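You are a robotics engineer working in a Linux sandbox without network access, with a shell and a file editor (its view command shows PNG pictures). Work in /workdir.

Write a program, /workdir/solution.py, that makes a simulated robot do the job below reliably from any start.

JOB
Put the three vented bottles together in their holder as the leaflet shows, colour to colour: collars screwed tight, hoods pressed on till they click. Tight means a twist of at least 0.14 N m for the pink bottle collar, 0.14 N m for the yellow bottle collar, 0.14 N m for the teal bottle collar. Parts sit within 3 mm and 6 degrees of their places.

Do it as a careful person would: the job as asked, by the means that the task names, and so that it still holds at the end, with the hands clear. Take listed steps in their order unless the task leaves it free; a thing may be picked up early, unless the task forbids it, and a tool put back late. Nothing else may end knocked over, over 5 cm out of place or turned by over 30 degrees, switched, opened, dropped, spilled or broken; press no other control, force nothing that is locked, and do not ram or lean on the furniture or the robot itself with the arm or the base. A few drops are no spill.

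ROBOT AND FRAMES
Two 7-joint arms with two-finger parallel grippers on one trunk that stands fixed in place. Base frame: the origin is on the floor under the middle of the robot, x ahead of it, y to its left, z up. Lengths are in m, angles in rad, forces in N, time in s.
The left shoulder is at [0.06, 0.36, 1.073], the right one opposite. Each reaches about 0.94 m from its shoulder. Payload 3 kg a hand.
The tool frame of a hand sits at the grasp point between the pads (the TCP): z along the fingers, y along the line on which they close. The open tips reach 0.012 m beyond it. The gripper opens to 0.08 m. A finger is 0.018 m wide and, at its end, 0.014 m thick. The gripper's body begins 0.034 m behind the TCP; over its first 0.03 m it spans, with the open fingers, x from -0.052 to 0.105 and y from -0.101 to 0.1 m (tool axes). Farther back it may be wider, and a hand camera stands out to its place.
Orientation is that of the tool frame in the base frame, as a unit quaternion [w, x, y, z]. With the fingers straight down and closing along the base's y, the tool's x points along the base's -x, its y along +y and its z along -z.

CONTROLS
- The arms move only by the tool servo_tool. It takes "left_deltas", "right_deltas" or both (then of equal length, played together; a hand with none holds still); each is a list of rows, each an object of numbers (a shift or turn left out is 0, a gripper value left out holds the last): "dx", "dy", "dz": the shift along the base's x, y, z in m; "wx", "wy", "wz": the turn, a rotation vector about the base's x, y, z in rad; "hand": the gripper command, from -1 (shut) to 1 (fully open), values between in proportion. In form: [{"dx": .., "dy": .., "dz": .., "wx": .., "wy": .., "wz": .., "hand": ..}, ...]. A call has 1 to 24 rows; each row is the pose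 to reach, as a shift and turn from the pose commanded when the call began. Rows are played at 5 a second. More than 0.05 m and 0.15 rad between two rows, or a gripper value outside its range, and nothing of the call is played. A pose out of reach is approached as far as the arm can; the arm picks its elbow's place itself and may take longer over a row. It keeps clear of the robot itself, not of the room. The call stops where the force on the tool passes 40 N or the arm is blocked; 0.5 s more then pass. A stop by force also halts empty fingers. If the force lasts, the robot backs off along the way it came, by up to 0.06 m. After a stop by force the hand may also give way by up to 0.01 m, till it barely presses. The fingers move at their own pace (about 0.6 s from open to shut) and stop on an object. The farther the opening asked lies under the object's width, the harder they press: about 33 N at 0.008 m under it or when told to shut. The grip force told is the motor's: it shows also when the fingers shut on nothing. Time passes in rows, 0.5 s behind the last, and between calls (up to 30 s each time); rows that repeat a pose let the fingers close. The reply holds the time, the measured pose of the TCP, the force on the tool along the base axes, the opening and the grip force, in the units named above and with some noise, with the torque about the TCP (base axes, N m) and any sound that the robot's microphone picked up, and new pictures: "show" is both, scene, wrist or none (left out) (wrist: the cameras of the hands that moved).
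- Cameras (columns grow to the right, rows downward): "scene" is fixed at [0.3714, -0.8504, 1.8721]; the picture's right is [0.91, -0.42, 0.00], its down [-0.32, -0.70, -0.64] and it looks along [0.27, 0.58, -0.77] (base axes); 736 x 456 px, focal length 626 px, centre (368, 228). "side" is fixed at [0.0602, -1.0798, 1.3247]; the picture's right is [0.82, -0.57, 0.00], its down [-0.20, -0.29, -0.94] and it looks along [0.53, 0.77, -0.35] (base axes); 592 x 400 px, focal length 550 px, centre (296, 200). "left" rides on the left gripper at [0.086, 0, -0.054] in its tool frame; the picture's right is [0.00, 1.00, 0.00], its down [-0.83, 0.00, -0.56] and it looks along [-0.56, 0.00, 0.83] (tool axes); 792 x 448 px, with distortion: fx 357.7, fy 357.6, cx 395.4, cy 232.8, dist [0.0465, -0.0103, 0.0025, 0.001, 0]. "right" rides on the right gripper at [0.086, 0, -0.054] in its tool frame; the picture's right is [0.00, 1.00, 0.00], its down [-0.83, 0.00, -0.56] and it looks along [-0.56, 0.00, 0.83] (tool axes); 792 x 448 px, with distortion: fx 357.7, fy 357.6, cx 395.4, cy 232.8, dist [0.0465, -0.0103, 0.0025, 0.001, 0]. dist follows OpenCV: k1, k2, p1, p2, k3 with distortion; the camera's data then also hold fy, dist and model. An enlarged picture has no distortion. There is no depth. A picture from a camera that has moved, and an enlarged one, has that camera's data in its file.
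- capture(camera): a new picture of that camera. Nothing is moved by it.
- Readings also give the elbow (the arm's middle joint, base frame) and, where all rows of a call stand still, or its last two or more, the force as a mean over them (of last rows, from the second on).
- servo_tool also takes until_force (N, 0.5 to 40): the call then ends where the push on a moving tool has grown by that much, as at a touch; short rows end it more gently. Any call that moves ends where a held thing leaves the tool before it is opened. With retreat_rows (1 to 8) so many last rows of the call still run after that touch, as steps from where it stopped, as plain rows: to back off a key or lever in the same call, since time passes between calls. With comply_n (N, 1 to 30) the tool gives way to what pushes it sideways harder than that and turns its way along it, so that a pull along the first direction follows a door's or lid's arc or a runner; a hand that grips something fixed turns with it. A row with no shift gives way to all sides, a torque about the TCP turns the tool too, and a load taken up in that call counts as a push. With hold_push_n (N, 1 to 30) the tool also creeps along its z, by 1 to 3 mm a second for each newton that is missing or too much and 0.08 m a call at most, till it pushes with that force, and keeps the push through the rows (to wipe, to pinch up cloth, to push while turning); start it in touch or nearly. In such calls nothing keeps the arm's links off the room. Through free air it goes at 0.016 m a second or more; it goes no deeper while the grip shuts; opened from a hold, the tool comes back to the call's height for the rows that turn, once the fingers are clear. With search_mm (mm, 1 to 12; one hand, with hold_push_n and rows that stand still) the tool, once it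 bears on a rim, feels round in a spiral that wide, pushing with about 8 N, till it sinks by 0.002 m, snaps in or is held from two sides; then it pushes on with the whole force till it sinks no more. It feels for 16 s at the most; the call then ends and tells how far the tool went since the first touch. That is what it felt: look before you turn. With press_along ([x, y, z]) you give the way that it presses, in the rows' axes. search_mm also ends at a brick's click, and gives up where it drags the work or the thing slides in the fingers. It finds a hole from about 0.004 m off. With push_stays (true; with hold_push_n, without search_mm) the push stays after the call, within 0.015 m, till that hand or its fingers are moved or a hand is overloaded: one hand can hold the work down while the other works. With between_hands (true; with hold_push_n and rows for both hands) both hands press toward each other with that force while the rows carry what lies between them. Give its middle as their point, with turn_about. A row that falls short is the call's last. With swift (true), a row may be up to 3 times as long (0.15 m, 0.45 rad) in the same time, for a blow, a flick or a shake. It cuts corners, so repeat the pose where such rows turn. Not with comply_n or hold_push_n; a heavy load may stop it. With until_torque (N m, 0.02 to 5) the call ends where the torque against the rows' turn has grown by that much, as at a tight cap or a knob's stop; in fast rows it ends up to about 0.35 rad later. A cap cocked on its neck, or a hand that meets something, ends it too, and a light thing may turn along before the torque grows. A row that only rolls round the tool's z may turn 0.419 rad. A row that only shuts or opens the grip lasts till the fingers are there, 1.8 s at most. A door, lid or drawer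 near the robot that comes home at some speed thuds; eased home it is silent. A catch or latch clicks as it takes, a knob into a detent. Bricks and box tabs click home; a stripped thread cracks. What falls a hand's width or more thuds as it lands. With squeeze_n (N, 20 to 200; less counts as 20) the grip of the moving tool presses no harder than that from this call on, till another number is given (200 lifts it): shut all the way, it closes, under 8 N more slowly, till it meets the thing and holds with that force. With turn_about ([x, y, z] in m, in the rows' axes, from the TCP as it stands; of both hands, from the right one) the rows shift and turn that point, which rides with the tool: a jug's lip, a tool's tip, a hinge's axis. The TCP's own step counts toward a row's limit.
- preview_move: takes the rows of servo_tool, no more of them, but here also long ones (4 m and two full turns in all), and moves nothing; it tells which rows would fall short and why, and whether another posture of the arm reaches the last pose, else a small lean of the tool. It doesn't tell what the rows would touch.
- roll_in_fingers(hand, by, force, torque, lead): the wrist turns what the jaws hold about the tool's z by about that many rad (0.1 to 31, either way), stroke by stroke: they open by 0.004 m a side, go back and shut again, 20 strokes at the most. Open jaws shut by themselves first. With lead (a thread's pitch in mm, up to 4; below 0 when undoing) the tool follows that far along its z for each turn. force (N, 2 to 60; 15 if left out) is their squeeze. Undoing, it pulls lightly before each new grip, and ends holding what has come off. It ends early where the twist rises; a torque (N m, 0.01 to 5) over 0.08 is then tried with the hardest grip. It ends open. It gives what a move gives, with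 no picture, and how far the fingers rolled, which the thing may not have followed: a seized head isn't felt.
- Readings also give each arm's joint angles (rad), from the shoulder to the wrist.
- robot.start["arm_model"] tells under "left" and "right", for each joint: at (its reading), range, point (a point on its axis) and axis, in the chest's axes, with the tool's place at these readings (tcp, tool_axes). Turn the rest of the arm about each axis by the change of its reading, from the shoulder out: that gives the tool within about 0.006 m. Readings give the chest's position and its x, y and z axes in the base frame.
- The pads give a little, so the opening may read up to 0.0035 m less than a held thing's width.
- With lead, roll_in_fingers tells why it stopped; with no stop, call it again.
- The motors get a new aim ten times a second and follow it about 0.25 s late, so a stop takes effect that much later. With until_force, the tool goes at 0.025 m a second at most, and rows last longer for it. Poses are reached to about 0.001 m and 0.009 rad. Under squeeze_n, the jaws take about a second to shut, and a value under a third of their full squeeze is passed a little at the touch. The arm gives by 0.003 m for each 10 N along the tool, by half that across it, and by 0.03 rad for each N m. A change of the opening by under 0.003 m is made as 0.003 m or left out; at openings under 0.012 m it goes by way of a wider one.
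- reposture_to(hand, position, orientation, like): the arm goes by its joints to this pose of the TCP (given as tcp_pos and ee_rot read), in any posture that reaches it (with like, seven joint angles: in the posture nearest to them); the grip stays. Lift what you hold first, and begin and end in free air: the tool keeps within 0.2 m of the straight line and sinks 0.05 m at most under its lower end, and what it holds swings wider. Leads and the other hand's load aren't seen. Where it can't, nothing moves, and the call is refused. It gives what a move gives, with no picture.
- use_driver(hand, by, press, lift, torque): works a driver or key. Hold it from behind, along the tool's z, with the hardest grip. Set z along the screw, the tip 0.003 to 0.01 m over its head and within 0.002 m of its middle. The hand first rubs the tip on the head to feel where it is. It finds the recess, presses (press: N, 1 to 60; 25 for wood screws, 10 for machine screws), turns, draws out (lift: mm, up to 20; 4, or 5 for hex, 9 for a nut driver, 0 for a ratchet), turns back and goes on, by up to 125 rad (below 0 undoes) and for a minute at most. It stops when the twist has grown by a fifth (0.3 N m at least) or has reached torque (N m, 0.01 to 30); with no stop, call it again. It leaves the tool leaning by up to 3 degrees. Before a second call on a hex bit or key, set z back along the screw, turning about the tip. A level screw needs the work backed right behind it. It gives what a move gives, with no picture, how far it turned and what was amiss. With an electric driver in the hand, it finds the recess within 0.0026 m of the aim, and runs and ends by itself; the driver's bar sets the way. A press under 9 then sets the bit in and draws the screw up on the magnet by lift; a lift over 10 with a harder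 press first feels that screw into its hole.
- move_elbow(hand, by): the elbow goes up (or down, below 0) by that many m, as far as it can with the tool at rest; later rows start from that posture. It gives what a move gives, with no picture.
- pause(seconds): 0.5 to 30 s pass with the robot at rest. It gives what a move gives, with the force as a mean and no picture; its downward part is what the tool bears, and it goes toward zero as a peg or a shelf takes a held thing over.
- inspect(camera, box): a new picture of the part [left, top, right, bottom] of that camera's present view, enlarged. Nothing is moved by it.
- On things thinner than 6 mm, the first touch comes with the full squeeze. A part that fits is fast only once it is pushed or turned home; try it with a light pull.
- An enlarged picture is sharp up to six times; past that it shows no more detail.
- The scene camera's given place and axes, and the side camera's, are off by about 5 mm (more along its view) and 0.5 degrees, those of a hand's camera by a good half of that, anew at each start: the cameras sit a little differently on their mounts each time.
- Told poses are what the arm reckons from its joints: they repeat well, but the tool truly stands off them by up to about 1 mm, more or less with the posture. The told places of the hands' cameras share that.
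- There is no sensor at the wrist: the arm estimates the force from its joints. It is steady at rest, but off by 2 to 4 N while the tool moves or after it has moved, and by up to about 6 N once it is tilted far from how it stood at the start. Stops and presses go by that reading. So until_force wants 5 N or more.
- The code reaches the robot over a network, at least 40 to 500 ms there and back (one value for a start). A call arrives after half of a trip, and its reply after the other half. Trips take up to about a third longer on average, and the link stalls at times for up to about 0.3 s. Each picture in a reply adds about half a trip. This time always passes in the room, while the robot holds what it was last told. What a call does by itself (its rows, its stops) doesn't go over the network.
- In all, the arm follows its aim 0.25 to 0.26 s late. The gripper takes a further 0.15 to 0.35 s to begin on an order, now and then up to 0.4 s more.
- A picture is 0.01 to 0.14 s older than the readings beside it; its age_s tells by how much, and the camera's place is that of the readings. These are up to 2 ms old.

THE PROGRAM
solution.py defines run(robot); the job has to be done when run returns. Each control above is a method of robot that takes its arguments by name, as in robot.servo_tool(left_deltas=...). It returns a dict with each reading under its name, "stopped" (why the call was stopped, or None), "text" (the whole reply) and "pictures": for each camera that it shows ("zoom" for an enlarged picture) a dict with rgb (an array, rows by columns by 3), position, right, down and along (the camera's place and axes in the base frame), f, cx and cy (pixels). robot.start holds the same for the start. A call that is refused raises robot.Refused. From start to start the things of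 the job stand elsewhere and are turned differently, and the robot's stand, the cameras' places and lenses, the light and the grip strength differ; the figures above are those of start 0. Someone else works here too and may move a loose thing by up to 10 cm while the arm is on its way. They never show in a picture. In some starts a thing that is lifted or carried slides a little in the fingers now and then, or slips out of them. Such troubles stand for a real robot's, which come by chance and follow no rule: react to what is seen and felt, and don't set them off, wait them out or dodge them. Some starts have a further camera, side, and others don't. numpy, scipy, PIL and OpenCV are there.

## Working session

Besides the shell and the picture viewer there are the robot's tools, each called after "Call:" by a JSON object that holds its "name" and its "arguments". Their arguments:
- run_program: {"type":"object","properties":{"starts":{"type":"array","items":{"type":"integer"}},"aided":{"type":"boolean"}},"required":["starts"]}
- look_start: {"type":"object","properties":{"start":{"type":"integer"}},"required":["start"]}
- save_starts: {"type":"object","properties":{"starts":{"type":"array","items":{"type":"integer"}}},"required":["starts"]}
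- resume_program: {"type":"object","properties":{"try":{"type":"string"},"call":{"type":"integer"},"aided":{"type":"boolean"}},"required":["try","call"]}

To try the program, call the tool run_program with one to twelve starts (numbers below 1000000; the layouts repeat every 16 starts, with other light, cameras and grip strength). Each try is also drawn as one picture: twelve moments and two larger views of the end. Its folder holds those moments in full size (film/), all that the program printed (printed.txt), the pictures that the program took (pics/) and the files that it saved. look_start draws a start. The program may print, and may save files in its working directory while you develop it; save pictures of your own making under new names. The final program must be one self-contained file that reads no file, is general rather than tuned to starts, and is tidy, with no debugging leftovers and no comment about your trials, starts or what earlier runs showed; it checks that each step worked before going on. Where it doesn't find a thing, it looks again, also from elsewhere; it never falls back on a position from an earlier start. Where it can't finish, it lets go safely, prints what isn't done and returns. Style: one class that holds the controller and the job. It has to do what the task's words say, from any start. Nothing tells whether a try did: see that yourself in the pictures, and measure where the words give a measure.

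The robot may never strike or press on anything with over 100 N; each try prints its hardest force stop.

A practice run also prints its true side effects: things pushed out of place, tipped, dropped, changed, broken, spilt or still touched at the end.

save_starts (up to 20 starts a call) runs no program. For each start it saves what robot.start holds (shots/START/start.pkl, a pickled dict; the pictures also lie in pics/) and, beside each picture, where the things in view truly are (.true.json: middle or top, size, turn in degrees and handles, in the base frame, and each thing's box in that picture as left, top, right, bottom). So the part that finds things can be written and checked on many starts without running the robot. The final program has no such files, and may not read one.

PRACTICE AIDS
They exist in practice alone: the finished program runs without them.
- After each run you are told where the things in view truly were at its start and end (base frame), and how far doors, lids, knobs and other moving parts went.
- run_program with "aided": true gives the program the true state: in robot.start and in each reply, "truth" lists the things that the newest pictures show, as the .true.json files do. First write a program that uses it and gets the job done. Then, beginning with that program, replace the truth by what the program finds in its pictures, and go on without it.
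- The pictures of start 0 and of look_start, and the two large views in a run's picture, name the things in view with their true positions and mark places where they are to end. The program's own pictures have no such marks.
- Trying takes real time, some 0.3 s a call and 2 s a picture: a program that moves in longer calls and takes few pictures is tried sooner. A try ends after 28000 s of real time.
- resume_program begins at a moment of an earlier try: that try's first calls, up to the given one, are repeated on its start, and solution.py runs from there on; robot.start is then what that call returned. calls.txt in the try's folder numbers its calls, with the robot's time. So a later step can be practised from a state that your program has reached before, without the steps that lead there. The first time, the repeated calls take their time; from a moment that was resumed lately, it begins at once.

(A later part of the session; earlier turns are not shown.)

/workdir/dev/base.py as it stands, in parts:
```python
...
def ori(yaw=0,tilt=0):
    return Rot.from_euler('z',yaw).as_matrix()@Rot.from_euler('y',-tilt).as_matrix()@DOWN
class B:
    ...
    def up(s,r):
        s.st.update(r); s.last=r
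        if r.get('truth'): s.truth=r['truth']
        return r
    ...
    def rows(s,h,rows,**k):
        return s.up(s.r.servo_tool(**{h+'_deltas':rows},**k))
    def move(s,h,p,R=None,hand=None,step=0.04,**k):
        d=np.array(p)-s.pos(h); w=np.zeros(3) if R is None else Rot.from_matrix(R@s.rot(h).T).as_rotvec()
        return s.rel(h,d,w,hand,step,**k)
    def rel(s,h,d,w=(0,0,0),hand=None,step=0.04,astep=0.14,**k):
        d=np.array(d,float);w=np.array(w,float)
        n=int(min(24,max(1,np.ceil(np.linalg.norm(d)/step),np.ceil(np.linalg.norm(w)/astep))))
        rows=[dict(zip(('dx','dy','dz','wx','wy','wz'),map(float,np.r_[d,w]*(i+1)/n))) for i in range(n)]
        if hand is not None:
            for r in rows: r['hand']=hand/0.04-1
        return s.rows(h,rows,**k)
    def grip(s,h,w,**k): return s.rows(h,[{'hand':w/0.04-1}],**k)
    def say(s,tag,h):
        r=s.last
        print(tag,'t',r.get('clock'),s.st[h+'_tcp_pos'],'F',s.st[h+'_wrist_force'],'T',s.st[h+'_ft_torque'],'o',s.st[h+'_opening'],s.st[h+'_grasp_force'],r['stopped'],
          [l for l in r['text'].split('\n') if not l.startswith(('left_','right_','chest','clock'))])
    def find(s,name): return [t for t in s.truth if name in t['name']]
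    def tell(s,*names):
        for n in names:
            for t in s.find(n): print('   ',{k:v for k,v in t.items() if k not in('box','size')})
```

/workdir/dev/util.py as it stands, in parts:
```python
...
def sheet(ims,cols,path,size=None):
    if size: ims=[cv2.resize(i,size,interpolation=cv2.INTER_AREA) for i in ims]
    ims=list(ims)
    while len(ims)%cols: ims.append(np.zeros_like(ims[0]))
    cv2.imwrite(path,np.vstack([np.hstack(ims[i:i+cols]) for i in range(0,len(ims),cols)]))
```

Call:
{"name": "run_program", "arguments": {"starts": [7], "aided": true}}

```text
start 7: the program ran to its end; ended at 76 s after 41 calls; force stops 4, the hardest at 40 N; side effects: wj collar1 is still touched; picture: runs/003_start7/film.png
truly, at the start (base frame, m): bamboo bottle holder middle [0.641, 0.043, 0.758], turned -90.0 degrees; pink vented bottle middle [0.61, 0.283, 0.787], turned -90.0 degrees; blue vent tube middle [0.525, -0.183, 0.78], turned -90.0 degrees; latex teat middle [0.525, -0.258, 0.761], turned -90.0 degrees; yellow vented bottle middle [0.695, 0.283, 0.787], turned -90.0 degrees; blue vent tube middle [0.61, -0.183, 0.78], turned -90.0 degrees; latex teat middle [0.61, -0.258, 0.761], turned -90.0 degrees; teal vented bottle middle [0.525, 0.282, 0.787], turned -90.0 degrees; blue vent tube middle [0.695, -0.183, 0.78], turned -90.0 degrees; latex teat middle [0.695, -0.258, 0.761], turned -90.0 degrees; pink bottle collar middle [0.695, -0.336, 0.755], turned -135.0 degrees; pink bottle hood middle [0.695, 0.376, 0.762], turned -135.0 degrees; yellow bottle collar middle [0.525, -0.336, 0.755], turned -135.0 degrees; yellow bottle hood middle [0.61, 0.376, 0.762], turned -135.0 degrees; teal bottle collar middle [0.61,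 -0.336, 0.755], turned -135.0 degrees; teal bottle hood middle [0.525, 0.375, 0.762], turned -135.0 degrees
truly, at the end (base frame, m): bamboo bottle holder middle [0.64, 0.043, 0.758], turned -90.0 degrees; pink vented bottle middle [0.61, 0.283, 0.787], turned -90.0 degrees; blue vent tube middle [0.526, -0.183, 0.78], turned -90.0 degrees; latex teat middle [0.524, -0.259, 0.761], turned -86.0 degrees; yellow vented bottle middle [0.583, -0.235, 0.77], turned -79.0 degrees; blue vent tube middle [0.611, -0.183, 0.78], turned -90.0 degrees; latex teat middle [0.619, -0.265, 0.761], turned -85.0 degrees; teal vented bottle middle [0.525, 0.282, 0.787], turned -90.0 degrees; blue vent tube middle [0.696, -0.183, 0.78], turned -90.0 degrees; latex teat middle [0.696, -0.258, 0.761], turned -90.0 degrees; pink bottle collar middle [0.695, -0.336, 0.755], turned -135.0 degrees; pink bottle hood middle [0.695, 0.376, 0.762], turned -135.0 degrees; yellow bottle collar middle [0.652, 0.043, 0.816], turned -135.0 degrees; yellow bottle hood middle [0.61, 0.376, 0.762], turned -135.0 degrees; teal bottle collar middle [0.61, -0.336, 0.755], turned -135.0 degrees; teal bottle hood middle [0.525, 0.375, 0.762], turned -135.0 degrees
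w 4 (right hand): the force on the tool passed its limit at 40 N (the readings are from after the stop); the commanded pose is now the measured one ["right joints allow a turn about the tool's z of: [2.793, -4.363]", 'stops so far: 3, the hardest at 40 N', 'stopped in row 4 (right hand): the force on the tool passed its limit at 40 N (the readings are from after the stop); the commanded pose is now the measured one']
down [ 0.525 -0.336] t 64.3 [0.5248, -0.3364, 0.766] F [-0.6, -0.2, 1.4] T [0.05, 0.03, 0.0] o 0.0694 0.0 stopped in row 5 (right hand): the force on the tool passed its limit at 40 N (the readings are from after the stop); the commanded pose is now the measured one ["right joints allow a turn about the tool's z of: [2.793, -4.538]", 'stops so far: 4, the hardest at 40 N', 'stopped in row 5 (right hand): the force on the tool passed its limit at 40 N (the readings are from after the stop); the commanded pose is now the measured one']
grip t 66.1 [0.5248, -0.3365, 0.7662] F [0.6, -0.8, -0.2] T [0.12, 0.08, 0.0] o 0.0499 29.5 None ["right joints allow a turn about the tool's z of: [2.793, -4.538]", 'stops so far: 4, the hardest at 40 N']
lift t 67.8 [0.5249, -0.3351, 0.9097] F [0.0, -0.6, -1.8] T [0.15, -0.04, 0.04] o 0.0499 29.3 None ["right joints allow a turn about the tool's z of: [1.92, -3.665]", 'stops so far: 4, the hardest at 40 N']
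over t 70.5 [0.6508, 0.0423, 0.9106] F [-0.5, -2.1, 0.3] T [0.09, -0.1, -0.09] o 0.0499 29.7 None ["right joints allow a turn about the tool's z of: [1.571, -4.712]", 'stops so far: 4, the hardest at 40 N']
    {'name': 'yellow bottle collar', 'centre': [0.651, 0.043, 0.899], 'yaw': -135.0, 'tilt': 0, 'foot_top_z': [0.888, 0.91]}
over t 71.8 [0.6513, 0.043, 0.8673] F [0.7, -0.7, 0.1] T [-0.06, 0.02, 0.03] o 0.0499 29.0 None ["right joints allow a turn about the tool's z of: [1.745, -4.712]", 'stops so far: 4, the hardest at 40 N']
in t 74.4 [0.6514, 0.0432, 0.8276] F [-0.4, -0.5, 1.4] T [0.08, -0.04, 0.09] o 0.0499 29.0 None ["right joints allow a turn about the tool's z of: [1.745, -4.712]", 'stops so far: 4, the hardest at 40 N']
    {'name': 'yellow bottle collar', 'centre': [0.652, 0.043, 0.816], 'yaw': -135.0, 'tilt': 0, 'foot_top_z': [0.805, 0.827]}
    {'name': 'bamboo bottle holder', 'centre': [0.64, 0.043, 0.758], 'yaw': -90.0, 'tilt': 0, 'foot_top_z': [0.74, 0.776]}
p t 75.7 [0.6514, 0.0431, 0.8277] F [-0.3, -0.6, 1.4] T [0.09, -0.03, 0.1] o 0.0499 29.4 None ['stops so far: 4, the hardest at 40 N']
```

```bash
cd /workdir; sed -e "s/joints allow a turn about the tool's z of://; s/'stops so far[^']*'//; s/'stopped in row.*//" runs/003_start7/printed.txt | cut -c1-260 | head -48
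```

```text
hover t 1.8 [0.6944, 0.2834, 0.9301] F [-0.5, 1.4, 0.2] T [-0.08, 0.05, -0.04] o 0.0749 0.0 None ["left  [4.363, -2.094]"]
near t 2.9 [0.6954, 0.2826, 0.8582] F [-0.9, 1.9, 0.4] T [-0.14, 0.01, 0.09] o 0.0749 0.0 None ["left  [4.363, -2.443]"]
down [0.695 0.283] t 4.4 [0.6954, 0.2833, 0.8075] F [-1.4, 0.6, 0.1] T [-0.1, -0.17, 0.01] o 0.0749 0.1 None ["left  [4.363, -2.443]"]
grip t 6.1 [0.6954, 0.2835, 0.8077] F [-1.4, 0.7, 0.0] T [-0.1, -0.17, 0.01] o 0.0503 29.8 None ["left  [4.363, -2.443]"]
lift t 7.6 [0.6945, 0.2829, 0.9202] F [-2.1, 2.9, -0.6] T [-0.37, -0.14, -0.09] o 0.0503 29.5 None ["left  [4.363, -2.443]"]
over t 9.7 [0.6514, 0.043, 0.9199] F [-0.3, 2.4, -1.9] T [-0.3, 0.09, 0.02] o 0.0503 29.4 None ["left  [4.538, -2.094]"]
    {'name': 'yellow vented bottle', 'centre': [0.651, 0.043, 0.899], 'yaw': -90.0, 'tilt': 0, 'foot_top_z': [0.856, 0.942]}
over t 10.9 [0.6514, 0.0422, 0.843] F [-0.6, 2.2, -0.8] T [-0.18, 0.01, -0.03] o 0.0503 29.2 None ["left  [4.712, -2.094]"]
in t 13.7 [0.6515, 0.0433, 0.8115] F [-0.3, 1.3, 0.4] T [-0.12, 0.06, 0.01] o 0.0503 29.1 stopped in row 10 (left hand): the force on the tool changed by as much as was asked; the commanded pose now lies on the row's line, as far along as the tool got ["left  
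    {'name': 'yellow vented bottle', 'centre': [0.651, 0.043, 0.791], 'yaw': -90.0, 'tilt': 0, 'foot_top_z': [0.748, 0.834]}
    {'name': 'bamboo bottle holder', 'centre': [0.641, 0.043, 0.758], 'yaw': -90.0, 'tilt': 0, 'foot_top_z': [0.74, 0.776]}
turn t 16.1 [0.6508, 0.0432, 0.8116] F [-0.6, 1.3, 0.3] T [-0.24, -0.01, 0.06] o 0.0503 30.0 None ["left  [4.189, -2.443]"]
    {'name': 'yellow vented bottle', 'centre': [0.651, 0.043, 0.791], 'yaw': -113.0, 'tilt': 0, 'foot_top_z': [0.748, 0.834]}
    {'name': 'bamboo bottle holder', 'centre': [0.64, 0.043, 0.758], 'yaw': -90.0, 'tilt': 0, 'foot_top_z': [0.74, 0.776]}
hover t 23.2 [0.5245, -0.1824, 0.9305] F [-0.8, -0.9, 0.8] T [-0.02, -0.01, 0.17] o 0.0449 0.1 None ["right  [1.571, -4.014]"]
near t 24.2 [0.5247, -0.1832, 0.8628] F [0.3, -1.0, 1.7] T [0.07, -0.06, 0.0] o 0.0449 0.1 None ["right  [1.745, -4.712]"]
down [ 0.525 -0.183] t 25.8 [0.5258, -0.1831, 0.8114] F [-0.4, -0.6, 0.7] T [0.07, -0.08, 0.03] o 0.0449 0.1 None ["right  [2.443, -4.712]"]
grip t 27.2 [0.5257, -0.1832, 0.8114] F [-0.3, -0.6, 0.2] T [0.08, -0.07, 0.03] o 0.0374 17.1 None ["right  [2.443, -4.712]"]
lift t 28.2 [0.5247, -0.1828, 0.8492] F [1.5, 0.0, -2.3] T [0.0, 0.0, -0.03] o 0.0328 0.1 stopped in row 2 (right hand): the held thing left the tool; the commanded pose is now the measured one ["right  [1.745, -4.712]", 
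over t 30.5 [0.6509, 0.0429, 0.9098] F [0.0, -1.1, -0.5] T [0.01, -0.06, -0.06] o 0.0 0.0 None ["right  [1.571, -4.712]"]
    {'name': 'blue vent tube', 'centre': [0.525, -0.183, 0.78], 'yaw': -90.0, 'tilt': 0, 'foot_top_z': [0.75, 0.811]}
    {'name': 'blue vent tube', 'centre': [0.61, -0.183, 0.78], 'yaw': -90.0, 'tilt': 0, 'foot_top_z': [0.75, 0.811]}
    {'name': 'blue vent tube', 'centre': [0.695, -0.183, 0.78], 'yaw': -90.0, 'tilt': 0, 'foot_top_z': [0.75, 0.811]}
over t 31.6 [0.6502, 0.0428, 0.8839] F [-0.3, -1.5, -0.4] T [0.02, -0.04, 0.0] o 0.0 0.1 None ["right  [1.745, -4.712]"]
in t 34.2 [0.6514, 0.0434, 0.8436] F [0.6, -0.3, 0.7] T [0.05, 0.06, 0.07] o 0.0 0.0 None ["right  [1.745, -4.712]"]
    {'name': 'blue vent tube', 'centre': [0.525, -0.183, 0.78], 'yaw': -90.0, 'tilt': 0, 'foot_top_z': [0.75, 0.811]}
    {'name': 'blue vent tube', 'centre': [0.61, -0.183, 0.78], 'yaw': -90.0, 'tilt': 0, 'foot_top_z': [0.75, 0.811]}
    {'name': 'blue vent tube', 'centre': [0.695, -0.183, 0.78], 'yaw': -90.0, 'tilt': 0, 'foot_top_z': [0.75, 0.811]}
    {'name': 'bamboo bottle holder', 'centre': [0.64, 0.043, 0.758], 'yaw': -90.0, 'tilt': 0, 'foot_top_z': [0.74, 0.776]}
    {'name': 'blue vent tube', 'centre': [0.525, -0.183, 0.78], 'yaw': -90.0, 'tilt': 0, 'foot_top_z': [0.75, 0.811]}
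    {'name': 'blue vent tube', 'centre': [0.61, -0.183, 0.78], 'yaw': -90.0, 'tilt': 0, 'foot_top_z': [0.75, 0.811]}
    {'name': 'blue vent tube', 'centre': [0.695, -0.183, 0.78], 'yaw': -90.0, 'tilt': 0, 'foot_top_z': [0.75, 0.811]}
hover t 43.9 [0.525, -0.2579, 0.9303] F [0.6, 0.5, -1.1] T [-0.09, 0.04, -0.02] o 0.0059 0.0 None ["right  [1.745, -3.84]"]
near t 45.3 [0.5263, -0.2576, 0.8722] F [0.7, -0.2, -0.8] T [0.04, 0.06, -0.06] o 0.0055 0.1 stopped in row 4 (right hand): the force on the tool passed its limit at 40 N (the readings are from after the stop); the commanded pose is now the measured one ["righ
down [ 0.525 -0.258] t 46.5 [0.53, -0.2569, 0.8673] F [0.1, 0.5, 1.6] T [-0.17, -0.07, -0.04] o 0.0023 0.1 stopped in row 3 (right hand): the force on the tool passed its limit at 40 N (the readings are from after the stop); the commanded pose is now the measu
grip t 48.1 [0.5296, -0.2571, 0.8673] F [0.6, -0.3, -0.4] T [0.0, 0.05, 0.03] o 0.0 28.8 None ["right  [1.92, -4.538]", ]
lift t 49.2 [0.5255, -0.2581, 0.9004] F [0.3, -0.8, -1.8] T [0.1, 0.04, -0.05] o 0.0 28.7 None ["right  [1.745, -3.84]", ]
over t 51.7 [0.6509, 0.0421, 0.9001] F [0.6, -1.0, -0.5] T [0.01, 0.13, -0.14] o 0.0 28.7 None ["right  [1.745, -4.712]", ]
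    {'name': 'latex teat', 'centre': [0.525, -0.258, 0.761], 'yaw': -90.0, 'tilt': 0, 'foot_top_z': [0.744, 0.778]}
    {'name': 'latex teat', 'centre': [0.61, -0.258, 0.761], 'yaw': -90.0, 'tilt': 0, 'foot_top_z': [0.744, 0.778]}
    {'name': 'latex teat', 'centre': [0.695, -0.258, 0.761], 'yaw': -90.0, 'tilt': 0, 'foot_top_z': [0.744, 0.778]}
over t 52.7 [0.6503, 0.0443, 0.8852] F [1.0, -1.1, 0.9] T [0.05, 0.02, 0.0] o 0.0 28.9 None ["right  [1.745, -4.712]", ]
in t 55.3 [0.6517, 0.0426, 0.8452] F [0.3, -0.5, 0.4] T [0.01, 0.06, 0.1] o 0.0 28.3 None ["right  [1.745, -4.712]", ]
    {'name': 'latex teat', 'centre': [0.525, -0.258, 0.761], 'yaw': -90.0, 'tilt': 0, 'foot_top_z': [0.744, 0.778]}
    {'name': 'latex teat', 'centre': [0.61, -0.258, 0.761], 'yaw': -90.0, 'tilt': 0, 'foot_top_z': [0.744, 0.778]}
    {'name': 'latex teat', 'centre': [0.695, -0.258, 0.761], 'yaw': -90.0, 'tilt': 0, 'foot_top_z': [0.744, 0.778]}
    {'name': 'bamboo bottle holder', 'centre': [0.64, 0.043, 0.758], 'yaw': -90.0, 'tilt': 0, 'foot_top_z': [0.74, 0.776]}
    {'name': 'latex teat', 'centre': [0.525, -0.258, 0.761], 'yaw': -90.0, 'tilt': 0, 'foot_top_z': [0.744, 0.778]}
```

View /workdir/runs/003_start7/film.png

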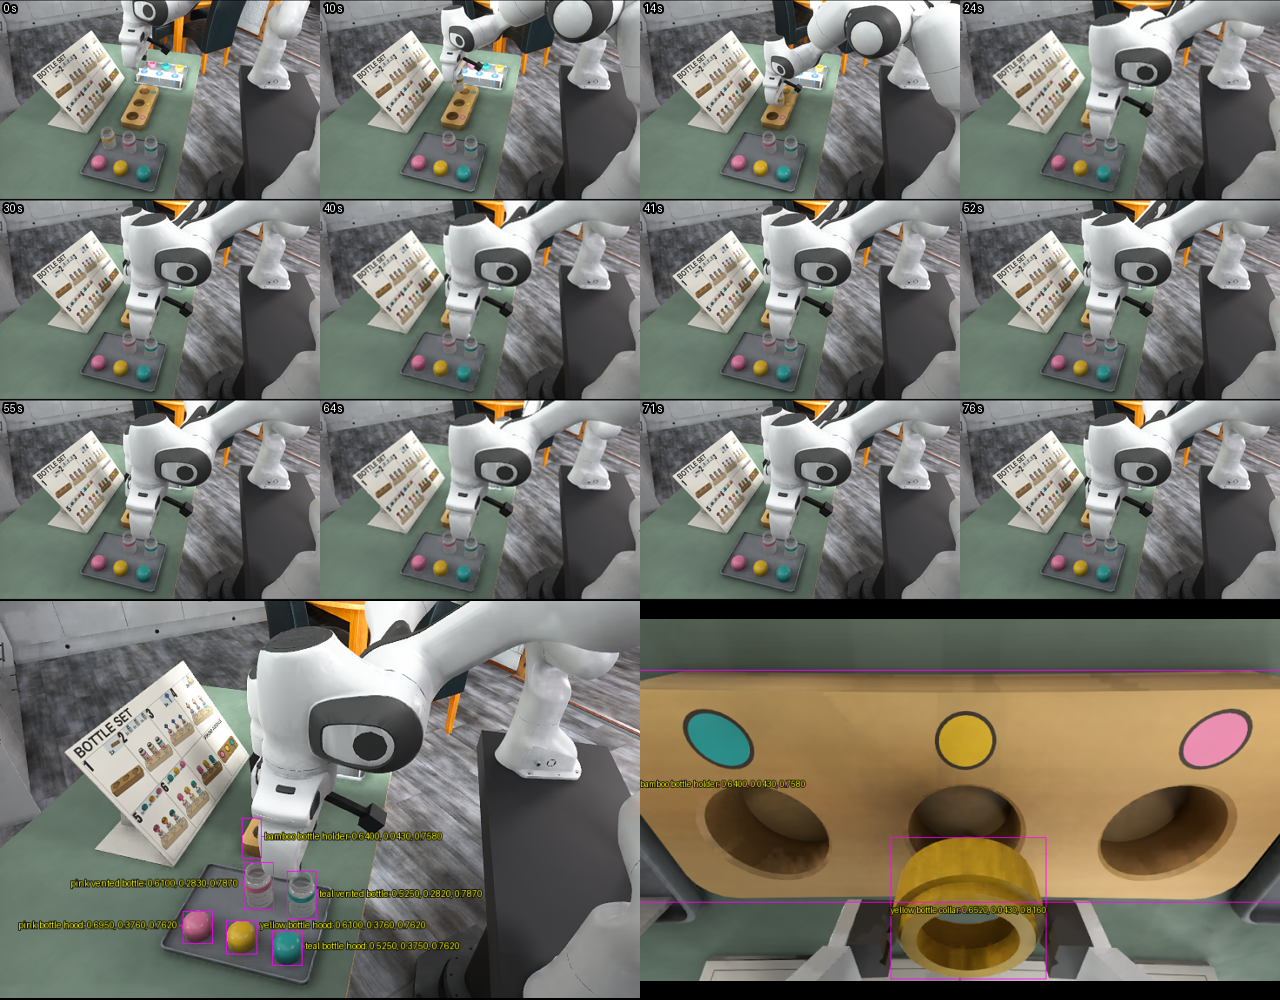

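```bash
cd /workdir; head -14 runs/003_start7/calls.txt | cut -c1-150; python3 - <<'E'
s=open('dev/base.py').read()
s=s.replace("r['stopped'],\n","(r['stopped'] or '')[:90],\n").replace("('left_','right_','chest','clock')","('left','right','chest','clock','stop')")
open('dev/base.py','w').write(s)
E
cat dev/base.py - > solution.py <<'E'
def run(robot):
    b=B(robot); W=np.array([0.6505,0.043])
    P={'vent tube':(0.525,-0.183),'teat':(0.525,-0.258),'yellow bottle collar':(0.525,-0.336)}
    def pp(h,name,zg,op,zhi,zpl,sq,yaw=0):
        p=P[name]
        b.move(h,[*p,0.93],ori(yaw),hand=op,show='wrist')
        b.move(h,[*p,zg+0.05],ori(yaw),show='wrist')
        b.move(h,[*p,zg],ori(yaw),step=0.015,until_force=8); b.say('down '+str(p),h)
        b.move(h,[*p,zg],ori(yaw)); b.say('corr',h)
        b.grip(h,0,squeeze_n=sq,show='wrist'); b.say('grip',h)
        b.move(h,[*p,zhi],ori(yaw),step=0.03); b.say('lift',h)
        assert b.st[h+'_opening']>0.005 and not b.last['stopped']
        b.move(h,[*W,zhi],ori(),show='wrist'); b.say('over',h); b.tell(name)
        b.move(h,[*W,zpl+0.035],ori(),show='wrist'); b.say('over',h)
        b.move(h,[*W,zpl-0.008],ori(),step=0.004,until_force=6,show='wrist'); b.say('in',h); b.tell(name,'holder')
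    pp('right','vent tube',0.8145,0.045,0.92,0.851,20)
    b.grip('right',0.045); b.rel('right',[0,0,0.07],show='wrist'); b.tell('vent tube')
    pp('right','teat',0.761,0.055,0.91,0.853,20,np.pi/2)
    b.grip('right',0.05); b.rel('right',[0,0,0.07],show='wrist'); b.tell('teat')
    pp('right','yellow bottle collar',0.759,0.07,0.91,0.838,30)
    b.up(robot.pause(seconds=0.5)); b.say('p','right')
E
```

```text
1 1.8 s servo_tool
2 2.9 s servo_tool
3 4.4 s servo_tool
4 6.1 s servo_tool
5 7.6 s servo_tool
6 9.7 s servo_tool
7 10.9 s servo_tool
8 13.7 s servo_tool
9 16.1 s servo_tool
10 17.3 s servo_tool
11 18.6 s servo_tool
12 21.2 s servo_tool
13 23.2 s servo_tool
14 24.2 s servo_tool
```

Call:
{"name": "resume_program", "arguments": {"try": "003_start7", "call": 12, "aided": true}}

```text
start 7: the program ran to its end; ended at 82 s after 32 calls; force stops 0; side effects: wj collar1 is still touched; picture: runs/004_start7/film.png
truly, at the start (base frame, m): bamboo bottle holder middle [0.641, 0.043, 0.758], turned -90.0 degrees; pink vented bottle middle [0.61, 0.283, 0.787], turned -90.0 degrees; blue vent tube middle [0.525, -0.183, 0.78], turned -90.0 degrees; latex teat middle [0.525, -0.258, 0.761], turned -90.0 degrees; yellow vented bottle middle [0.695, 0.283, 0.787], turned -90.0 degrees; blue vent tube middle [0.61, -0.183, 0.78], turned -90.0 degrees; latex teat middle [0.61, -0.258, 0.761], turned -90.0 degrees; teal vented bottle middle [0.525, 0.282, 0.787], turned -90.0 degrees; blue vent tube middle [0.695, -0.183, 0.78], turned -90.0 degrees; latex teat middle [0.695, -0.258, 0.761], turned -90.0 degrees; pink bottle collar middle [0.695, -0.336, 0.755], turned -135.0 degrees; pink bottle hood middle [0.695, 0.376, 0.762], turned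 -135.0 degrees; yellow bottle collar middle [0.525, -0.336, 0.755], turned -135.0 degrees; yellow bottle hood middle [0.61, 0.376, 0.762], turned -135.0 degrees; teal bottle collar middle [0.61, -0.336, 0.755], turned -135.0 degrees; teal bottle hood middle [0.525, 0.375, 0.762], turned -135.0 degrees
truly, at the end (base frame, m): bamboo bottle holder middle [0.64, 0.043, 0.758], turned -90.0 degrees; pink vented bottle middle [0.61, 0.283, 0.787], turned -90.0 degrees; blue vent tube middle [0.65, 0.043, 0.817], turned -89.0 degrees; latex teat middle [0.649, 0.042, 0.853], turned 180.0 degrees; yellow vented bottle middle [0.651, 0.043, 0.791], turned -113.0 degrees; blue vent tube middle [0.613, -0.171, 0.78], turned -93.0 degrees; latex teat middle [0.613, -0.249, 0.761], turned -90.0 degrees; teal vented bottle middle [0.525, 0.282, 0.787], turned -90.0 degrees; blue vent tube middle [0.699, -0.172, 0.78], turned -92.0 degrees; latex teat middle [0.698, -0.248, 0.761], turned -90.0 degrees; pink bottle collar middle [0.697, -0.33, 0.755], turned -135.0 degrees; pink bottle hood middle [0.695, 0.376, 0.762], turned -135.0 degrees; yellow bottle collar middle [0.65, 0.043, 0.84], turned -133.0 degrees; yellow bottle hood middle [0.61, 0.376, 0.762], turned -135.0 degrees; teal bottle collar middle [0.612, -0.331, 0.755], turned -135.0 degrees; teal bottle hood middle [0.525, 0.375, 0.762], turned -135.0 degrees
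.761], 'yaw': -90.0, 'tilt': 0, 'foot_top_z': [0.744, 0.778]}
over t 57.1 [0.6501, 0.0424, 0.8883] F [-0.5, -1.5, -0.3] T [0.09, -0.16, -0.07] o 0.0211 17.4  []
in t 59.5 [0.6501, 0.0428, 0.8623] F [0.2, -0.9, -0.1] T [0.01, -0.01, 0.17] o 0.0265 37.9 stopped in row 8 (right hand): the force on the tool changed by as much as was asked; the  []
    {'name': 'latex teat', 'centre': [0.65, 0.043, 0.863], 'yaw': 180.0, 'tilt': 0, 'foot_top_z': [0.846, 0.88]}
    {'name': 'latex teat', 'centre': [0.61, -0.258, 0.761], 'yaw': -90.0, 'tilt': 0, 'foot_top_z': [0.744, 0.778]}
    {'name': 'latex teat', 'centre': [0.695, -0.258, 0.761], 'yaw': -90.0, 'tilt': 0, 'foot_top_z': [0.744, 0.778]}
    {'name': 'bamboo bottle holder', 'centre': [0.64, 0.043, 0.758], 'yaw': -90.0, 'tilt': 0, 'foot_top_z': [0.74, 0.776]}
    {'name': 'latex teat', 'centre': [0.65, 0.043, 0.853], 'yaw': 180.0, 'tilt': 0, 'foot_top_z': [0.836, 0.87]}
    {'name': 'latex teat', 'centre': [0.61, -0.258, 0.761], 'yaw': -90.0, 'tilt': 0, 'foot_top_z': [0.744, 0.778]}
    {'name': 'latex teat', 'centre': [0.695, -0.258, 0.761], 'yaw': -90.0, 'tilt': 0, 'foot_top_z': [0.744, 0.778]}
down (0.525, -0.336) t 70.0 [0.5243, -0.3366, 0.7662] F [0.7, 0.1, -0.8] T [-0.04, 0.09, 0.02] o 0.0698 0.0 stopped in row 4 (right hand): the force on the tool changed by as much as was asked; the  []
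corr t 70.9 [0.5259, -0.3362, 0.7658] F [-5.2, -1.7, 15.5] T [-0.78, 0.18, -0.18] o 0.0698 0.9  []
grip t 72.7 [0.5278, -0.3359, 0.7661] F [-0.3, -2.0, 17.0] T [-0.48, 0.08, -0.07] o 0.0495 29.5  []
lift t 74.5 [0.5231, -0.336, 0.9025] F [0.0, -1.7, -1.0] T [0.12, -0.07, -0.03] o 0.0495 28.6  []
over t 77.1 [0.6508, 0.0437, 0.9101] F [-0.1, -1.8, -0.5] T [0.13, -0.14, 0.03] o 0.0495 29.0  []
    {'name': 'yellow bottle collar', 'centre': [0.651, 0.044, 0.899], 'yaw': -133.0, 'tilt': 1, 'foot_top_z': [0.887, 0.91]}
over t 78.2 [0.6501, 0.0426, 0.873] F [0.6, 0.4, -0.6] T [-0.12, -0.01, 0.05] o 0.0495 28.9  []
in t 80.5 [0.6504, 0.0419, 0.8519] F [1.7, -0.7, 0.4] T [-0.07, 0.06, 0.08] o 0.0495 28.8 stopped in row 8 (right hand): the force on the tool changed by as much as was asked; the  []
    {'name': 'yellow bottle collar', 'centre': [0.65, 0.042, 0.84], 'yaw': -133.0, 'tilt': 1, 'foot_top_z': [0.829, 0.852]}
    {'name': 'bamboo bottle holder', 'centre': [0.64, 0.043, 0.758], 'yaw': -90.0, 'tilt': 0, 'foot_top_z': [0.74, 0.776]}
p t 81.7 [0.6503, 0.0424, 0.8519] F [2.0, -2.5, -0.2] T [-0.16, 0.04, 0.04] o 0.0499 28.7  []
```

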